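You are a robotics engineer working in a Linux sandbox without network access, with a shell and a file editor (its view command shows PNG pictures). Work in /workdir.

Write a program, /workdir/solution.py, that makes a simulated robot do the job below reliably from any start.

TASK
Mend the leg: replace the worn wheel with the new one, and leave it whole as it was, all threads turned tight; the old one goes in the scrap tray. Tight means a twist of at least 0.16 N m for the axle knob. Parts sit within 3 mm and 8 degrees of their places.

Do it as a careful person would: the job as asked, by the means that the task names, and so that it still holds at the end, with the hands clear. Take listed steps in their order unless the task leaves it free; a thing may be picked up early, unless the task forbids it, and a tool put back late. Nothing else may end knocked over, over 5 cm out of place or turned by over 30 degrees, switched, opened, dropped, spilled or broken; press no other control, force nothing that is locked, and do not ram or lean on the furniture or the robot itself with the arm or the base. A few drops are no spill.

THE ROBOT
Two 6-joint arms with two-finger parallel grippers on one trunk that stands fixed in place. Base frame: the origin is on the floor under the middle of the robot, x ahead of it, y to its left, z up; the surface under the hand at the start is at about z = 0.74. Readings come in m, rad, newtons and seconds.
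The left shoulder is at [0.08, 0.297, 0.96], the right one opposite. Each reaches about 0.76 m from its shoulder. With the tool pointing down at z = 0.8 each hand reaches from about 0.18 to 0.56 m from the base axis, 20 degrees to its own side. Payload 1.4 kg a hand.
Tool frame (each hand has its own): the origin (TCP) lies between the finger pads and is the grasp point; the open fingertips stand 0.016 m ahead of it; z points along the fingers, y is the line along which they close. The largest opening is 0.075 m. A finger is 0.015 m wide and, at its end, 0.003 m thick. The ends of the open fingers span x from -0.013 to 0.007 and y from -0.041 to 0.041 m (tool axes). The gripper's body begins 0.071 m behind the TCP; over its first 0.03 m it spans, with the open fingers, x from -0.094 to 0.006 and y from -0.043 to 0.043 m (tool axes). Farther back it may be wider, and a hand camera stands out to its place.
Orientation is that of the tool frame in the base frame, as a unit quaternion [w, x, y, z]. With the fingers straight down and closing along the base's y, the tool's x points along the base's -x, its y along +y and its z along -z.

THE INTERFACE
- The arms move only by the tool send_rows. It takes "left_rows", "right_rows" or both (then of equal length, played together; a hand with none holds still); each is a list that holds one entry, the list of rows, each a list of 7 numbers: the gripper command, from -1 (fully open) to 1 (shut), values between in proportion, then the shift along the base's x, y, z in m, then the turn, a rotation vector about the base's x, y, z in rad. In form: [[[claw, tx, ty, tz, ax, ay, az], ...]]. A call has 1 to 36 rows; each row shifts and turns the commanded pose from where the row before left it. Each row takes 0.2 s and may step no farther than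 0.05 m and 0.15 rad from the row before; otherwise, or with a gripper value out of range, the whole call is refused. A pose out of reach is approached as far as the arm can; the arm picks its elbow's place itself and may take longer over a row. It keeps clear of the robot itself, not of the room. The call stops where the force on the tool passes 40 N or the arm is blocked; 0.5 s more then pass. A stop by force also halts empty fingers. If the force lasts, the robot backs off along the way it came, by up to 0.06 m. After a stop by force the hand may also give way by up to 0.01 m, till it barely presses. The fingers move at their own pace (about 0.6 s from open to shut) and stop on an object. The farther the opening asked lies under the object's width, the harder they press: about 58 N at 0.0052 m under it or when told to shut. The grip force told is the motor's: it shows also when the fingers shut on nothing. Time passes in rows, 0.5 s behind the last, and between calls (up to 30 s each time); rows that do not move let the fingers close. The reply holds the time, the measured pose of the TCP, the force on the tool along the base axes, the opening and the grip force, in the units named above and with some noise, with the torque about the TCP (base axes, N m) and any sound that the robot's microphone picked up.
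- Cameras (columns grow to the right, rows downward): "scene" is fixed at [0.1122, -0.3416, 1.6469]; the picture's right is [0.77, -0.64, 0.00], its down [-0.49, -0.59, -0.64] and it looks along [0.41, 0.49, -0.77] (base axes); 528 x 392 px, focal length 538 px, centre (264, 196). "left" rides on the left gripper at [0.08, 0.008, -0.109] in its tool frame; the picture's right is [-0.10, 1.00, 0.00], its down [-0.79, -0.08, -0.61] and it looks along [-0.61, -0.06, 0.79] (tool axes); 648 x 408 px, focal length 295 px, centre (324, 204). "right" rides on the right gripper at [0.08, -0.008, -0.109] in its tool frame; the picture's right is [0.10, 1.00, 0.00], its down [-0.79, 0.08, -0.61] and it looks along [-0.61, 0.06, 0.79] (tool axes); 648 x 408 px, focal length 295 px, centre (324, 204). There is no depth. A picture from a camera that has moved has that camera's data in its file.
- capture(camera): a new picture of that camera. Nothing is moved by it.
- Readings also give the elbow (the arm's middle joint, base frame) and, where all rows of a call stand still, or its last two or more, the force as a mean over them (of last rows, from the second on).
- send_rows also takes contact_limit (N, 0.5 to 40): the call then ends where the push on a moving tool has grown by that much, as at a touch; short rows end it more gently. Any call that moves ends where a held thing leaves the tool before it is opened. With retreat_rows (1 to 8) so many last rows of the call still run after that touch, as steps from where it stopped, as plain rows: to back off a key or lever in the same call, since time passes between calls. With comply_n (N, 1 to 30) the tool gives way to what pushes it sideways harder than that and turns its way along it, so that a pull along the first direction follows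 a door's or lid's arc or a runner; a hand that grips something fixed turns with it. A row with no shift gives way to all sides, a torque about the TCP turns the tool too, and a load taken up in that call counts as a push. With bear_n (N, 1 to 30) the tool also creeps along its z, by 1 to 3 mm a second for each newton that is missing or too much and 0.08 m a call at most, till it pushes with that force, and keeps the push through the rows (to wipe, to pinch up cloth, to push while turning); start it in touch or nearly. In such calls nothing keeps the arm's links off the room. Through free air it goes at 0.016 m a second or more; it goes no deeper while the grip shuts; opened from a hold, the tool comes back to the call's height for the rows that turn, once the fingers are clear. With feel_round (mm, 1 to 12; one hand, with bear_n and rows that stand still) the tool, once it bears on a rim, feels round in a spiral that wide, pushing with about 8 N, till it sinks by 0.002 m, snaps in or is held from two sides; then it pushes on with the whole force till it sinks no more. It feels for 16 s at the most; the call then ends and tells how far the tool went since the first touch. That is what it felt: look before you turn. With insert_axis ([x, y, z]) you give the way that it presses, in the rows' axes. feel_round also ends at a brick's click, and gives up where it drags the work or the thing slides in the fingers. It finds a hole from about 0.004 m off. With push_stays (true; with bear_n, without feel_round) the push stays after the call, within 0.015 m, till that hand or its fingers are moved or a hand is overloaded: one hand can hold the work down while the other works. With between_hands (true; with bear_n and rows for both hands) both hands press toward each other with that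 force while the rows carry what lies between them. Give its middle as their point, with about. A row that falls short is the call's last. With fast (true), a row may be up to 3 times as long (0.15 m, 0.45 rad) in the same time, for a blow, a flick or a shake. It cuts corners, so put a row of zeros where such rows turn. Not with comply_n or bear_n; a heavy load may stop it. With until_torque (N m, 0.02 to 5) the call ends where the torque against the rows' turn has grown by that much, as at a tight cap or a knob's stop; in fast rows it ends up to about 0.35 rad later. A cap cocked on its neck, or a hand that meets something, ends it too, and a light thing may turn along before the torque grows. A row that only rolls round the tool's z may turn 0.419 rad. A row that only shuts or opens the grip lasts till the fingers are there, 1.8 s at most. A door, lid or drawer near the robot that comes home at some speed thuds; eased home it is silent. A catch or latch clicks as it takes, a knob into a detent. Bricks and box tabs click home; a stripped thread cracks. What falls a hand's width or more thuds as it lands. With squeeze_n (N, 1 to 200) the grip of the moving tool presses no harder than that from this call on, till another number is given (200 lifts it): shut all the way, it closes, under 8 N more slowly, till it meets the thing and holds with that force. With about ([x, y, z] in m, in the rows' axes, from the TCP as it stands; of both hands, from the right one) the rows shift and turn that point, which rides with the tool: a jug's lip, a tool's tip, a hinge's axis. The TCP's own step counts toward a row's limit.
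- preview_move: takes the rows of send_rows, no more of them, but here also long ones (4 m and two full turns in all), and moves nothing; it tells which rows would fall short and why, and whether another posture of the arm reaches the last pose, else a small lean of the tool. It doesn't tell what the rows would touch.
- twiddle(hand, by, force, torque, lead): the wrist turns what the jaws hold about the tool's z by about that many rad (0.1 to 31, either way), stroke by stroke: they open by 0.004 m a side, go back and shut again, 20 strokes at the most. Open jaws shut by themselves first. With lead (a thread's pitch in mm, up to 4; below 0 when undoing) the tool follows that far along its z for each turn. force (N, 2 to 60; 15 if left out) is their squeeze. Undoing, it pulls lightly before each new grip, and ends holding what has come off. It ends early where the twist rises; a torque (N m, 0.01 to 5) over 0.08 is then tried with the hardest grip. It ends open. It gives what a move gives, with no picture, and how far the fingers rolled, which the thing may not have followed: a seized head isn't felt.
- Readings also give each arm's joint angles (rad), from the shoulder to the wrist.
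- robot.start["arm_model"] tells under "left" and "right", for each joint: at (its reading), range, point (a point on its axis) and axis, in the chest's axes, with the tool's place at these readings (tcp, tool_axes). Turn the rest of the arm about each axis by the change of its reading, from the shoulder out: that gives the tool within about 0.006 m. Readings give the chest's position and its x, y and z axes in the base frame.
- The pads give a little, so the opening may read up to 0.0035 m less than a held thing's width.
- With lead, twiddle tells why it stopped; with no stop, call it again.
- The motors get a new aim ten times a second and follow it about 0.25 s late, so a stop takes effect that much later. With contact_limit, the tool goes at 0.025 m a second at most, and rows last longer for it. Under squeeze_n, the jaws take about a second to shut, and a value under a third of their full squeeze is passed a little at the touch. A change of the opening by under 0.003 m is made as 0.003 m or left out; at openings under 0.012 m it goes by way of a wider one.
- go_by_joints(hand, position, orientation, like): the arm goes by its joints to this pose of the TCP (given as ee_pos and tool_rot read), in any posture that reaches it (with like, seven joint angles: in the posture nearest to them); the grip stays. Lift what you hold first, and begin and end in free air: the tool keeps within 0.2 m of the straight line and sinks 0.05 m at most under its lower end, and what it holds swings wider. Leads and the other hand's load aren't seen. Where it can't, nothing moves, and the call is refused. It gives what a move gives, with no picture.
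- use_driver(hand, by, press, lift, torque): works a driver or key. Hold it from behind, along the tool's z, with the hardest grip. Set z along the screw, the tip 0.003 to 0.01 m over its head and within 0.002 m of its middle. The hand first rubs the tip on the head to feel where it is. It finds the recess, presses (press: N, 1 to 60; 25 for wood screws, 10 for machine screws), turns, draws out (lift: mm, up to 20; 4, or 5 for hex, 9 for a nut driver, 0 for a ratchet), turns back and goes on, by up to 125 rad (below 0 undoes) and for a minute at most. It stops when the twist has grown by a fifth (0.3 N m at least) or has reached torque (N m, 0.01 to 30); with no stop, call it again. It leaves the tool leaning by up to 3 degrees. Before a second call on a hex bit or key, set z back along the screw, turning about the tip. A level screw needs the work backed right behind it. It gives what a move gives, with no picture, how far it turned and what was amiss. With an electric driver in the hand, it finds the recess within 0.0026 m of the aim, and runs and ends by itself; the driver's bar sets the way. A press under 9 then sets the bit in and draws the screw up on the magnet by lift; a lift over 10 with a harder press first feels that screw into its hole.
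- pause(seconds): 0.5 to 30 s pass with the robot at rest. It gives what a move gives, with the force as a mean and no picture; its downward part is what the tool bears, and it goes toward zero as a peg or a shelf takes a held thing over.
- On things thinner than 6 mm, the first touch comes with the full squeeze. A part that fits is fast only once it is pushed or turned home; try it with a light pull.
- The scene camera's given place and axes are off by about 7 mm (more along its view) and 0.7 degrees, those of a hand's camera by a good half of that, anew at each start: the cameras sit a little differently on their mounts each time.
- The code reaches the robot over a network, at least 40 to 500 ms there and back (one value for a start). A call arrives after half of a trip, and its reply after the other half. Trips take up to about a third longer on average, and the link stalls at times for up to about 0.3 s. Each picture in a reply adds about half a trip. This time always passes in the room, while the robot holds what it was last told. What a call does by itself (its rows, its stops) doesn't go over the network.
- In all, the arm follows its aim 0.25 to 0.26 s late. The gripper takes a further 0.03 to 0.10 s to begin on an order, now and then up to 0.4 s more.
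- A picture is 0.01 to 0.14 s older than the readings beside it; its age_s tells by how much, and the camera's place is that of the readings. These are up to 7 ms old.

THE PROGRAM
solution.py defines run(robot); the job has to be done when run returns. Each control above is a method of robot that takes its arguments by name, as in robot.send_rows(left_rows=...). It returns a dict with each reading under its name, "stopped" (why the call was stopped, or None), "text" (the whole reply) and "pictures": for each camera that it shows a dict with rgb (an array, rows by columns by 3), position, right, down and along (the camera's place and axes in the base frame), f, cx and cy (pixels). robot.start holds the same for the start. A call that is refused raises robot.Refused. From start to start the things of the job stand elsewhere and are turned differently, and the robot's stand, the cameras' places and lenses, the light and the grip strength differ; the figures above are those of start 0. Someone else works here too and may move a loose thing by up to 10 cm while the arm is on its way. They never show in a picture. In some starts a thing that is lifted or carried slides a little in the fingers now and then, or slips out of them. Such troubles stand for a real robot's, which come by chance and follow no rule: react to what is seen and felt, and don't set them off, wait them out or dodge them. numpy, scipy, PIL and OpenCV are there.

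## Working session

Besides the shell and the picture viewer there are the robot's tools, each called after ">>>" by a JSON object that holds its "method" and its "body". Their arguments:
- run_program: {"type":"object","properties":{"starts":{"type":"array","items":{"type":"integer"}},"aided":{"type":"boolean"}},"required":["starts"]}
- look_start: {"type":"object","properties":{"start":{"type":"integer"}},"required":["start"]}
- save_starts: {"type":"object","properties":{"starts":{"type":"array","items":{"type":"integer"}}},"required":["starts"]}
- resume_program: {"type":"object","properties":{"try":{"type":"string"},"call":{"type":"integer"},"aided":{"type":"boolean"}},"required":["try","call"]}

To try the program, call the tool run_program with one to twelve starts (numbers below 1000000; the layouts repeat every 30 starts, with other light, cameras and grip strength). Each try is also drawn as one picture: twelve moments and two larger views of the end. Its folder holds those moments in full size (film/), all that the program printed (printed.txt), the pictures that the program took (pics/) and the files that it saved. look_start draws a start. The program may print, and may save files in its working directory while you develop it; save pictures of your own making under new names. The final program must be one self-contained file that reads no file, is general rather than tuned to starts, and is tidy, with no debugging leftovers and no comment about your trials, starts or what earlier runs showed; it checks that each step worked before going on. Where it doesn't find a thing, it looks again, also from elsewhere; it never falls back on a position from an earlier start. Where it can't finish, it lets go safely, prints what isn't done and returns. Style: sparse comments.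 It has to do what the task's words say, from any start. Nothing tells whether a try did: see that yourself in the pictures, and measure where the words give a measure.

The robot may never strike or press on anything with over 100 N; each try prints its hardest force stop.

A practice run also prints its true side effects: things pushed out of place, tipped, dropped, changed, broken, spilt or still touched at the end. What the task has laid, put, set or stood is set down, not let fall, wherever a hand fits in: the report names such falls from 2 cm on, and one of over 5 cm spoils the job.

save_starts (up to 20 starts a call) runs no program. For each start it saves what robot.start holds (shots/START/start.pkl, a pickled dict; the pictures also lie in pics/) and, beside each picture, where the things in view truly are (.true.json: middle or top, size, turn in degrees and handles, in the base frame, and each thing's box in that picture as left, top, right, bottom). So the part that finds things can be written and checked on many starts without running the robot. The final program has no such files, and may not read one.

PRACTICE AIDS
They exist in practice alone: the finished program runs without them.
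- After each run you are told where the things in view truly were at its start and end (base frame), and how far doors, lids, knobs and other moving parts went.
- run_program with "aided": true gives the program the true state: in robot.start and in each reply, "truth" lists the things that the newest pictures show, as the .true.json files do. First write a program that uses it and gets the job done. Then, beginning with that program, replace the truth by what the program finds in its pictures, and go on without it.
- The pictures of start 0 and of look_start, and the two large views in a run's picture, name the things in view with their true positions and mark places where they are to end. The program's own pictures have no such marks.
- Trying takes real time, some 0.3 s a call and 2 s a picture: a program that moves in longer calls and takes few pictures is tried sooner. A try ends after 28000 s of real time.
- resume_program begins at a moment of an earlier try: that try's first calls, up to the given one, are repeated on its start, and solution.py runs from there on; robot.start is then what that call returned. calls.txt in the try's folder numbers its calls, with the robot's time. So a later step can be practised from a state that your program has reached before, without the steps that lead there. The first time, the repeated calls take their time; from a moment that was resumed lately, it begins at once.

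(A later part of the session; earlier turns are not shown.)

View /workdir/runs/033_start228/film.png

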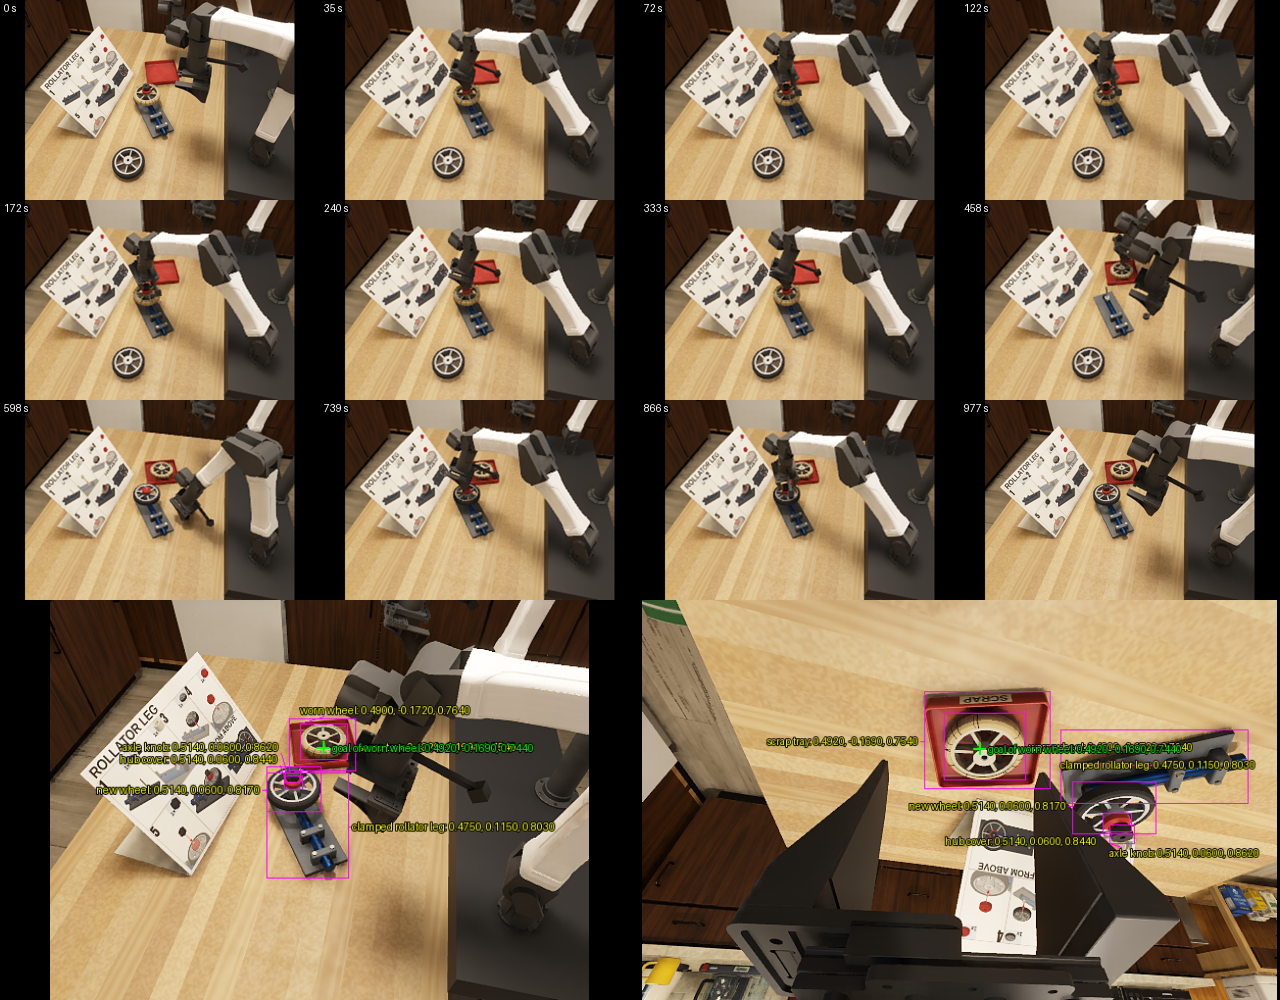

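```bash
cd /workdir && cat p7_job.py
```

```text
# ---------------------------------------------------------------- the job

LOOKOUTS = [((.30, .25, 1.), -10, 15), ((.30, .15, .96), 30, 5), ((.35, .35, .96), -45, 5), ((.40, .15, .96), 45, 5)]
TIGHT = .38  # N m as read; the knob's end stop comes before that


class Job:
    def __init__(self, robot):
        self.world = World(robot.start)
        self.arms = {hand: Arm(robot, self.world, hand) for hand in SIDE}
        self.eyes = Eyes(robot, self.world, self.arms)
        self.tilt = self.swing = self.searched = 0

    # ------------------------------------------------------------ places and poses

    def on_axle(self, height):
        return apply(self.world.where('leg'), (0, 0, height))

    def in_tray(self):
        return apply(self.world.where('tray'), (0, 0, TRAY_FLOOR))

    def threaded(self, name):
        return self.world.parent[name] == 'leg'

    def height(self, name):
        return self.world.where(name, 'leg')[2, 3]

    def off_axle(self, name):
        return np.hypot(*self.world.where(name, 'leg')[:2, 3])

    def other(self, arm):
        return next(a for a in self.arms.values() if a is not arm)

    def plan(self, arms, name, *places):
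        """Picks the arm and the least tilt that hold a part where it is and at these places.

        `swing` is how far the hand may turn the knob to either side of its outward direction.
        """
        places = [self.world.where(name)[:3, 3], *places]
        arms = sorted(arms, key=lambda arm: -arm.side * np.mean(places, 0)[1])
        for elbow, self.swing, steepest in ((42, 66, 18), (42, 36, 44), (15, 36, 44)):
            for self.tilt, arm in product(range(8, steepest + 1, 2), arms):
                poses = []
                for x, y, z in places:
                    azimuth, stroke = arm.outward((x, y, z)), self.swing * (name == 'knob' and z > TABLE + .1)
                    poses += [tool_pose((x, y, z + PARTS[name].low - .01), azimuth + k * stroke, self.tilt)
                              for k in (-1, 1)]
                    poses.append(tool_pose((x, y, TABLE + .19), azimuth, self.tilt))
                if self.world.reaches(arm.hand, poses, elbow):
                    return arm

    def grip_toward(self, arm, name, swing=0.):
        """A grip on an upright part, swung from the arm's outward direction. The knob is held by two flats."""
        T = self.world.where(name)
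        yaw = arm.outward(T[:3, 3]) + swing - heading(T)
        return grip_on(name, yaw - wrap(yaw, 60) * (name == 'knob'), self.tilt)

    def grip_tilt(self, arm):
        return tilt_of(inv(self.world.offset[arm.holds]))

    def holds_upright(self, arm):
        return -33 < self.grip_tilt(arm) < 48

    def carry_pose(self, arm, point, azimuth=None, pitch=0.):
        """The tool's pose that holds its part just over point, leaning by pitch."""
        part, grip = PARTS[arm.holds], inv(self.world.offset[arm.holds])
        azimuth = arm.outward(point) if azimuth is None else azimuth
        lift = abs(part.radius * np.sin(np.radians(pitch))) + abs(part.middle * np.cos(np.radians(pitch)))
        middle = shift(*point) @ shift(z=lift) @ turn(azimuth, pitch)
        return middle @ shift(z=-part.middle) @ turn(-heading(grip)) @ grip

    def crowd(self, name):
        """Points on everything but this part."""
        points = [self.on_axle(height) for height in np.arange(.06, AXLE_TIP, .01)]
        for other in self.eyes.known - {name}:
            shape = self.eyes.shapes[other]
            points.append(apply(self.world.where(other), np.r_[shape.points, shape.patch.inside]))
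        return np.vstack(points)

    def clearance(self, name, poses):
        """How far the open hand keeps from the other things as it comes down to each pose."""
        hand = gripper_shape(PARTS[name].width + .022)
        hand.solid(CAMERA_BOX)
        crowd = np.vstack([self.crowd(name) - (0, 0, depth) for depth in (0, .03, .06)])
        return np.array([hand.distance(apply(inv(T), crowd)) for T in poses])

    def free_spot(self, arm, shunned):
        """A point on the table, an azimuth and the least pitch at which the held part and the hand have room."""
        name, table, tilt = arm.holds, self.on_axle(0)[2], self.grip_tilt(arm)
        options = grid(np.arange(.28, .49, .02), np.arange(-.1, .37, .02) * arm.side, [table], (-30, 0, 30))
        crowd = np.vstack([self.crowd(name), self.on_axle(0) + ring(.065, 0, 24), *shunned])
        beside = cdist(options[:, :2], crowd[:, :2]).min(1) - PARTS[name].radius - .02
        spots, swings, beside = options[beside > 0, :3], options[beside > 0, 3], beside[beside > 0]
        azimuths = [arm.outward(spot) + swing for spot, swing in zip(spots, swings)]
        detour = np.linalg.norm(spots[:, :2] - (.38, .1 * arm.side), axis=1) + np.abs(swings) / 600
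        releases = [-20, 0, 15, 30, tilt] if self.holds_upright(arm) else [-20, 0, 15, 30]
        for pitch in sorted((tilt - release for release in releases), key=abs):
            poses = [self.carry_pose(arm, spot, azimuth, pitch) for spot, azimuth in zip(spots, azimuths)]
            room = np.minimum(beside, self.clearance(name, poses))
            for i in np.argsort(.08 * detour - np.minimum(room, .04)):
                if room[i] > 0 and arm.can_reach(shift(z=.15) @ poses[i], shift(z=-.02) @ poses[i]):
                    return spots[i], azimuths[i], pitch
        self.put_down(arm)
        raise Awkward

    def free_grips(self, arm, name):
        """Grips by which the hand can get at a loose part, the best first."""
        T, options = self.world.where(name), []
        outward = arm.outward(T[:3, 3])
        yaws = np.arange(0, 360, 30) if name == 'knob' else np.arange(0, 360, 15) + outward - heading(T)
        for yaw, tilt in product(yaws, (self.tilt, -8, 10, 25, 40, *range(48, 313, 6))):
            grip = grip_on(name, yaw, wrap(tilt, 360))
            goal = T @ grip
            swing = abs(wrap(heading(goal) - outward, 360))
            if lean(goal) > 135.5 and tilt_of(goal) > -20 and swing < 95 and (tilt < 75 or 'wheel' not in name):
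                room, elbow = self.clearance(name, [goal])[0], self.world.joints_for(arm.hand, goal)[0][2]
                cost = (min(abs(wrap(tilt - self.tilt, 360)), 110) + .3 * abs(tilt_of(goal) - self.tilt)
                        + swing / 10 + 100 * abs(goal[2, 1]) + 30 * max(.7 - elbow, 0)
                        + (name == 'knob') * (yaw % 60) - 1e3 * min(room, 10 * room, .025))
                options.append((cost, grip))
        for _, grip in sorted(options, key=lambda option: option[0]):
            if arm.can_reach(shift(z=.07) @ T @ grip, T @ grip):
                yield grip

    def meetings(self, giver, taker):
        """Poses of the held part in mid-air, and grips by which the other hand can take it there from its top."""
        held, options = inv(self.world.offset[giver.holds]), []
        for yaw, roll, side, tilt in product((75, 90, 105, 120), range(0, 360, 30), (-90, 90), (10, 30)):
            T = shift(.38, 0, 1.1) @ turn(yaw * taker.side, 90) @ turn(roll - heading(held))
            grip = grip_on(giver.holds, heading(held) + side, tilt)
            if (leeway := self.world.leeway(giver.hand, T @ held)) > 0:
                options.append((min(leeway, self.world.leeway(taker.hand, T @ grip)), T, grip))
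        for _, T, grip in sorted(options, key=lambda option: -option[0])[:8]:
            if giver.can_reach(T @ held) and taker.can_reach(T @ shift(z=.07) @ grip, T @ grip):
                yield T, grip

    # ------------------------------------------------------------ looking

    def withdraw(self, arm, lookout=0):
        (x, y, z), azimuth, tilt = LOOKOUTS[lookout]
        arm.travel(tool_pose((x, y * arm.side, z), azimuth * arm.side, tilt))

    def watch(self, arm):
        """Brings a hand's camera to where it sees the axle from its own side."""
        tip = self.on_axle(AXLE_TIP)
        arm.open()
        for swing, distance in ((35, .17), (20, .19), (0, .22)):
            azimuth = arm.outward(tip) - swing * arm.side
            goal = tool_pose(tip + apply(turn(azimuth), (-distance, 0, .09)), azimuth, 35)
            if self.world.reaches(arm.hand, [goal], 30):
                return arm.travel(goal)

    def check(self, names, *arms):
        """Takes pictures and tells whether all these things are about where they were."""
        seen = set()
        for arm in arms:
            view = self.eyes.look(arm)
            for name in names:
                if self.eyes.see(view, name) or name == arm.holds and self.eyes.see(view, name, 3):
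                    seen.add(name)
        return len(seen) == len(names)

    def inspect(self, arm, name, point):
        """Looks for a part from close above a point."""
        for tilt in (10, 25, 40, -8):
            goal = arm.aloft(tool_pose((*point[:2], TABLE + .03), arm.outward(point), tilt) @ shift(z=-.12))
            if arm.can_reach(goal):
                arm.travel(goal)
                return self.eyes.spot(self.eyes.look(arm), name, 50 if 'wheel' in name else 24)
        self.eyes.known.discard(name)
        return False

    def locate(self, name, *arms, closely=False):
        """Looks for a thing from one lookout after another. A close search goes on where the last one ended."""
        for lookout, arm in product(np.roll(range(len(LOOKOUTS)), -self.searched * closely), arms):
            self.searched += closely and arm is arms[0]
            self.withdraw(arm, lookout)
            view = self.eyes.look(arm)
            found = self.eyes.see(view, name) or self.eyes.spot(view, name)
            if found and closely:
                found = self.inspect(arm, name, self.world.where(name)[:3, 3])
            self.withdraw(arm)
            if found:
                return
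        raise Failure(f'the {name} is not to be seen')

    def survey(self):
        left, right = self.arms.values()
        for arm in (left, right):
            arm.open()
            for lookout in range(len(LOOKOUTS)):
                self.withdraw(arm, lookout)
                if self.eyes.calibrate(self.eyes.look(arm)):
                    break
            self.withdraw(arm)
        self.locate('leg', left, right)
        self.locate('leg', right, left)
        self.locate('new wheel', left, right)
        self.locate('tray', right, left)

    def refind(self, arm, name):
        """Finds a part that is not where it should be, on the axle or anywhere else."""
        parent, point, seat = self.world.parent[name], self.world.where(name)[:3, 3], PARTS[name].seat
        self.eyes.known.discard(name)
        arm.open()
        arm.fly(arm.aloft(arm.at))
        self.withdraw(self.other(arm))
        if self.off_axle(name) < .04:
            self.watch(arm)
            if parent == 'leg' and not self.check(['leg'], arm):
                self.locate('leg', arm, self.other(arm))
                self.watch(arm)
            self.eyes.thread(name, (seat + AXLE_TIP) / 2, 0, 18, 300 * (AXLE_TIP - seat))
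            if self.check([name], arm):
                return
            self.eyes.known.discard(name)
        if parent not in SIDE or not self.inspect(arm, name, point):
            self.locate(name, arm, self.other(arm), closely=True)

    # ------------------------------------------------------------ taking

    def approach(self, arm, name, grip):
        """Brings the open fingers round a part, with a look at each stage, and tells whether they got there."""
        names = ['leg', name] if self.threaded(name) else [name]

        def over(height):
            T = self.world.where(name)
            return (T @ shift(z=height) if self.world.parent[name] in SIDE else shift(z=height) @ T) @ grip
        arm.open(PARTS[name].width + .022)
        for height in (.07, .03):
            for _ in range(3):
                arm.travel(over(height))
                if not self.check(names, arm):
                    raise Lost
                if arm.off(over(height)) < height / 4:
                    break
            else:
                return False
        return arm.fly(over(0), contact_limit=9) and self.check(names, arm) and arm.settle(over(0), .0015)

    def clasp(self, arm, name, squeeze=None):
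        arm.shut(squeeze or PARTS[name].squeeze)
        return abs(arm.opening - PARTS[name].width) < .004

    def grasp(self, arm, name):
        grips = (self.grip_toward(arm, name) for _ in range(3)) if self.threaded(name) else self.free_grips(arm, name)
        for grip in islice(grips, 3):
            if self.approach(arm, name, grip) and self.clasp(arm, name):
                return
        raise Awkward

    def draw_up(self, arm):
        """Lifts the held part off the axle, never pulling hard enough to lift the leg."""
        for _ in range(5):
            arm.fly(self.carry_pose(arm, self.on_axle(AXLE_TIP + .022), heading(arm.at)), contact_limit=10)
            self.check(['leg', arm.holds], arm)
            if self.height(arm.holds) > AXLE_TIP + .004:
                return
        raise Failure(f'the {arm.holds} sticks on the axle')

    def take(self, arm, name):
        threaded = self.threaded(name)
        if threaded and name == 'knob':
            self.unscrew(arm)
        else:
            self.grasp(arm, name)
        arm.holds = name
        self.eyes.hand_over(name, arm.hand)
        if threaded:
            self.draw_up(arm)
        else:
            arm.fly(shift(z=.035) @ arm.at)

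    def turn_over(self, giver):
        """Passes a part that is held upside down to the other hand, and returns the arm that then has it."""
        name, taker = giver.holds, self.other(giver)
        for T, grip in islice(self.meetings(giver, taker), 3):
            giver.travel(T @ inv(self.world.offset[name]))
            self.check([name], giver)
            with suppress(Lost):
                if self.approach(taker, name, grip) and self.clasp(taker, name):
                    self.eyes.hand_over(name, taker.hand)
                    giver.open()
                    taker.holds = name
                    giver.fly(giver.at @ shift(z=-.06))
                    self.withdraw(giver)
                    return taker
            taker.open()
            taker.fly(taker.at @ shift(z=-.05))
            self.withdraw(taker)
        return giver

    # ------------------------------------------------------------ putting

    def let_go(self, arm, name):
        arm.open(PARTS[name].width + .022)
        arm.fly(shift(z=.05) @ arm.at)

    def put_down(self, arm):
        """Lowers the held part straight down till something bears it, and lets go."""
        name, arm.holds = arm.holds, None
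        arm.sink(shift(z=TABLE - arm.at[2, 3]) @ arm.at)
        self.let_go(arm, name)

    def set_down(self, arm, support='table'):
        name, shunned = arm.holds, []

        def over(height):
            return self.carry_pose(arm, point + (0, 0, height), azimuth, pitch)
        for _ in range(5):
            floor = TRAY_FLOOR if support == 'tray' else 0
            point, azimuth, pitch = (self.in_tray(), None, 0) if floor else self.free_spot(arm, shunned)
            if not self.world.reaches(arm.hand, [over(0), over(.1)]):
                support = 'table'
                continue
            if floor:
                arm.travel(arm.aloft(over(0)))
                if not self.check(['tray'], arm):
                    self.locate('tray', self.other(arm), arm)
                point = self.in_tray()
            arm.travel(over(.045))
            self.check([name], arm)
            arm.fly(over(.012), contact_limit=9)
            borne = arm.sink(over(-.012))
            self.check([name], arm)
            if borne and arm.at[2, 3] < over(.007)[2, 3]:
                if not pitch:
                    self.eyes.lay(name, support, floor)
                self.let_go(arm, name)
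                if pitch or not self.check([name], arm):
                    raise Lost
                return
            arm.fly(arm.aloft(arm.at))
            shunned.append(point)
            self.locate('tray', self.other(arm), arm)
        raise Failure(f'the {name} finds no rest')

    def mount(self, arm):
        """Slides the held part down the axle; the other hand's camera helps to aim."""
        name, helper, rest = arm.holds, self.other(arm), rest_height(arm.holds)

        def over(height):
            return self.carry_pose(arm, self.on_axle(height))

        def compare():
            return self.check(['leg', name], arm, helper)
        for _ in range(4):
            if not self.world.reaches(arm.hand, [over(AXLE_TIP + .028), over(rest)], 28):
                break
            arm.travel(over(AXLE_TIP + .028))
            self.watch(helper)
            if not compare():
                self.locate('leg', helper)
                continue
            arm.travel(over(AXLE_TIP + .022))
            arm.sink(over(AXLE_TIP + .009), steer=True)
            compare()
            if not arm.sink(over(AXLE_TIP - .003), steer=True):
                arm.sink(over(rest - .012))
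            for _ in range(5):
                if self.height(name) < rest + .003 or not arm.wiggle(over(self.height(name))):
                    break
                arm.sink(over(rest - .012))
            compare()
            if self.height(name) < rest + .002:
                self.eyes.thread(name, rest, heading(self.world.where(name, 'leg')), 3)
                self.let_go(arm, name)
                return self.withdraw(helper)
            self.draw_up(arm)
        self.withdraw(helper)
        self.set_down(arm)

    # ------------------------------------------------------------ the knob

    def arc(self, start, angle, rise=0.):
        """Poses of the tool as it turns about the axle."""
        axle, n = shift(*self.on_axle(0)), int(abs(angle) / 8) + 1
        return [shift(z=rise * k / n) @ axle @ turn(angle * k / n) @ inv(axle) @ start for k in range(1, n + 1)]

    def room_to_turn(self, arm, sense):
        return self.swing - sense * wrap(heading(arm.at) - arm.outward(self.on_axle(0)), 360)

    def regrip(self, arm, sense):
        """Opens, swings back round the knob and takes it by two flats again."""
        arm.open(.048)
        if self.check(['leg', 'knob'], arm):
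            goal = self.world.where('knob') @ self.grip_toward(arm, 'knob', -sense * (self.swing - 30))
            arm.fly(*self.arc(arm.at, wrap(heading(goal) - heading(arm.at), 360))[:-1], goal)
            if arm.settle(goal, .002) and self.clasp(arm, 'knob', 55 if sense > 0 else None):
                return
        self.grasp(arm, 'knob')

    def twist(self, arm, angle, push=0., **options):
        """Turns the knob and tells whether the hand went all the way."""
        before = arm.at
        done = arm.go(*self.arc(shift(z=-push) @ before, angle, PITCH * angle / 360), **options)
        self.eyes.screw(wrap(heading(arm.at) - heading(before), 360))
        return done

    def unscrew(self, arm):
        self.grasp(arm, 'knob')
        for _ in range(60):
            self.twist(arm, self.room_to_turn(arm, 1))
            if self.height('knob') > THREAD_TOP - .0008:
                before = arm.at
                arm.go(shift(z=.012) @ before, pace=.2)
                rise = arm.at[2, 3] - before[2, 3]
                if rise > .0035:
                    return self.world.move('knob', shift(z=rise))
                arm.go(before)
            self.regrip(arm, 1)
        raise Failure('the knob does not come off')

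    def nip_up(self, arm):
        """Turns on in small steps and tells whether the twist got high enough."""
        start, angle, torques = arm.at, 0, [0]
        while min(torques[-2:]) < TIGHT and self.room_to_turn(arm, -1) > 0 and angle > -3 * self.swing:
            angle -= 2
            arm.go(self.arc(start, angle)[-1])
            torques.append(arm.torque)
        self.eyes.screw(wrap(heading(arm.at) - heading(start), 360))
        return min(torques[-2:]) >= TIGHT

    def screw_down(self, arm):
        """Turns the knob till it is tight, and tells whether it then sits on the cover."""
        self.grasp(arm, 'knob')
        for _ in range(55):
            if not self.twist(arm, -self.room_to_turn(arm, -1), .003, until_torque=.2) and self.nip_up(arm):
                self.let_go(arm, 'knob')
                return self.check(['leg', 'knob'], arm) and self.height('knob') < PARTS['knob'].seat + .0015
            self.regrip(arm, -1)
        self.let_go(arm, 'knob')
        return False

    # ------------------------------------------------------------ steps

    def carry(self, name, support):
        """Brings a part to the table, the tray or the leg, by way of the table where one arm can't do it all."""
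        arms = both = self.arms.values()
        for _ in range(10):
            if not self.plan(arms, name):
                arms = both
            target = apply(self.world.where(support), (0, 0, rest_height(name) if support == 'leg' else 0))
            direct = support != 'table' and self.plan(arms, name, target)
            arm = direct or self.plan(arms, name)
            if not arm:
                raise Failure(f'the {name} is out of reach')
            arms = both
            self.withdraw(self.other(arm))
            try:
                self.take(arm, name)
                if abs(self.grip_tilt(arm)) > 110:
                    arm = self.turn_over(arm)
                    self.set_down(arm)
                elif not direct or not self.holds_upright(arm):
                    self.set_down(arm)
                elif support == 'leg':
                    self.mount(arm)
                else:
                    self.set_down(arm, support)
                if self.world.parent[name] == support:
                    return
            except Lost as trouble:
                arms = [self.other(arm)] if isinstance(trouble, Awkward) else both
                self.refind(arm, name)
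        raise Failure(f'the {name} does not get to the {support}')

    def tighten(self):
        for _ in range(4):
            if not self.threaded('knob'):
                self.carry('knob', 'leg')
            arm = self.plan(self.arms.values(), 'knob')
            if not arm:
                raise Failure('the knob is out of reach')
            self.withdraw(self.other(arm))
            try:
                if self.screw_down(arm):
                    return
                self.carry('knob', 'table')
            except Lost:
                self.refind(arm, 'knob')
        raise Failure('the knob does not get tight')

    def review(self):
        left, right = self.arms.values()
        for name in ('tray', 'worn wheel'):
            self.locate(name, right, left)
        if np.abs(self.world.where('worn wheel', 'tray')[:2, 3]).max() > .035:
            self.carry('worn wheel', 'tray')

    def finish(self):
        """Sets down whatever is held and takes the hands away."""
        for arm in self.arms.values():
            with suppress(Failure):
                if arm.holds and (self.off_axle(arm.holds) > .01 or self.height(arm.holds) > AXLE_TIP):
                    self.set_down(arm)
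            if arm.holds:
                self.put_down(arm)
            arm.open()
            self.withdraw(arm)


def run(robot):
    job = Job(robot)
    steps = [('find the parts', job.survey),
             ('take the knob off', job.carry, 'knob', 'table'),
             ('take the cover off', job.carry, 'cover', 'table'),
             ('put the worn wheel in the scrap tray', job.carry, 'worn wheel', 'tray'),
             ('put the new wheel on', job.carry, 'new wheel', 'leg'),
             ('put the cover back', job.carry, 'cover', 'leg'),
             ('screw the knob on tight', job.tighten),
             ('make sure that the worn wheel is still in the tray', job.review)]
    try:
        while steps:
            _, action, *arguments = steps[0]
            action(*arguments)
            steps.pop(0)
    except (Failure, robot.Refused) as trouble:
        print(f'Stopped: {trouble}. Not done: ' + ', '.join(step[0] for step in steps) + '.')
    job.finish()
```

```bash
cd /workdir && cmp solution.py runs/033_start228/solution.py && echo "identical to the file that was run"; grep -nE "^(import|from) " solution.py; echo ---; grep -nE "truth|pickle|np\.load|imread|imwrite|[^._a-z]open\(|print\(|TODO|debug|trace" solution.py; echo ---; grep -n "#" solution.py | grep -v -- "-----" | cut -c1-150; python -m pyflakes solution.py 2>&1 | head
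```

```text
identical to the file that was run
7:from collections import namedtuple
8:from contextlib import suppress
9:from itertools import islice, product
11:import cv2
12:import numpy as np
13:from scipy.linalg import block_diag
14:from scipy.spatial import ConvexHull
15:from scipy.spatial.distance import cdist
16:from scipy.spatial.transform import Rotation
---
402:    def trace(self, T, points, tangents):
436:            pixels, normals = self.trace(T, points, tangents)
458:        points, (_, normals) = points[some], self.trace(T0, points[some], tangents[some])
828:    def open(self, opening=FULL_OPENING):
1516:        print(f'Stopped: {trouble}. Not done: ' + ', '.join(step[0] for step in steps) + '.')
---
26:# Heights count from a part's underside: `low` is how far down the fingers may reach.
164:# `mix` weighs the colour channels; it is high at the points inside and low at those around.
448:        shared = 1 + trust.sum() / 60  # neighbouring points err alike
516:    STRAIGHT = .25  # the elbow's angle in rad when the arm is stretched; past it lies the mirrored posture
578:            # The flaws turn the tool much more than they shift it.
945:        # Only its height tells an upright knob from an overturned one.
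1001:TIGHT = .38  # N m as read; the knob's end stop comes before that
python3.13: No module named pyflakes
```

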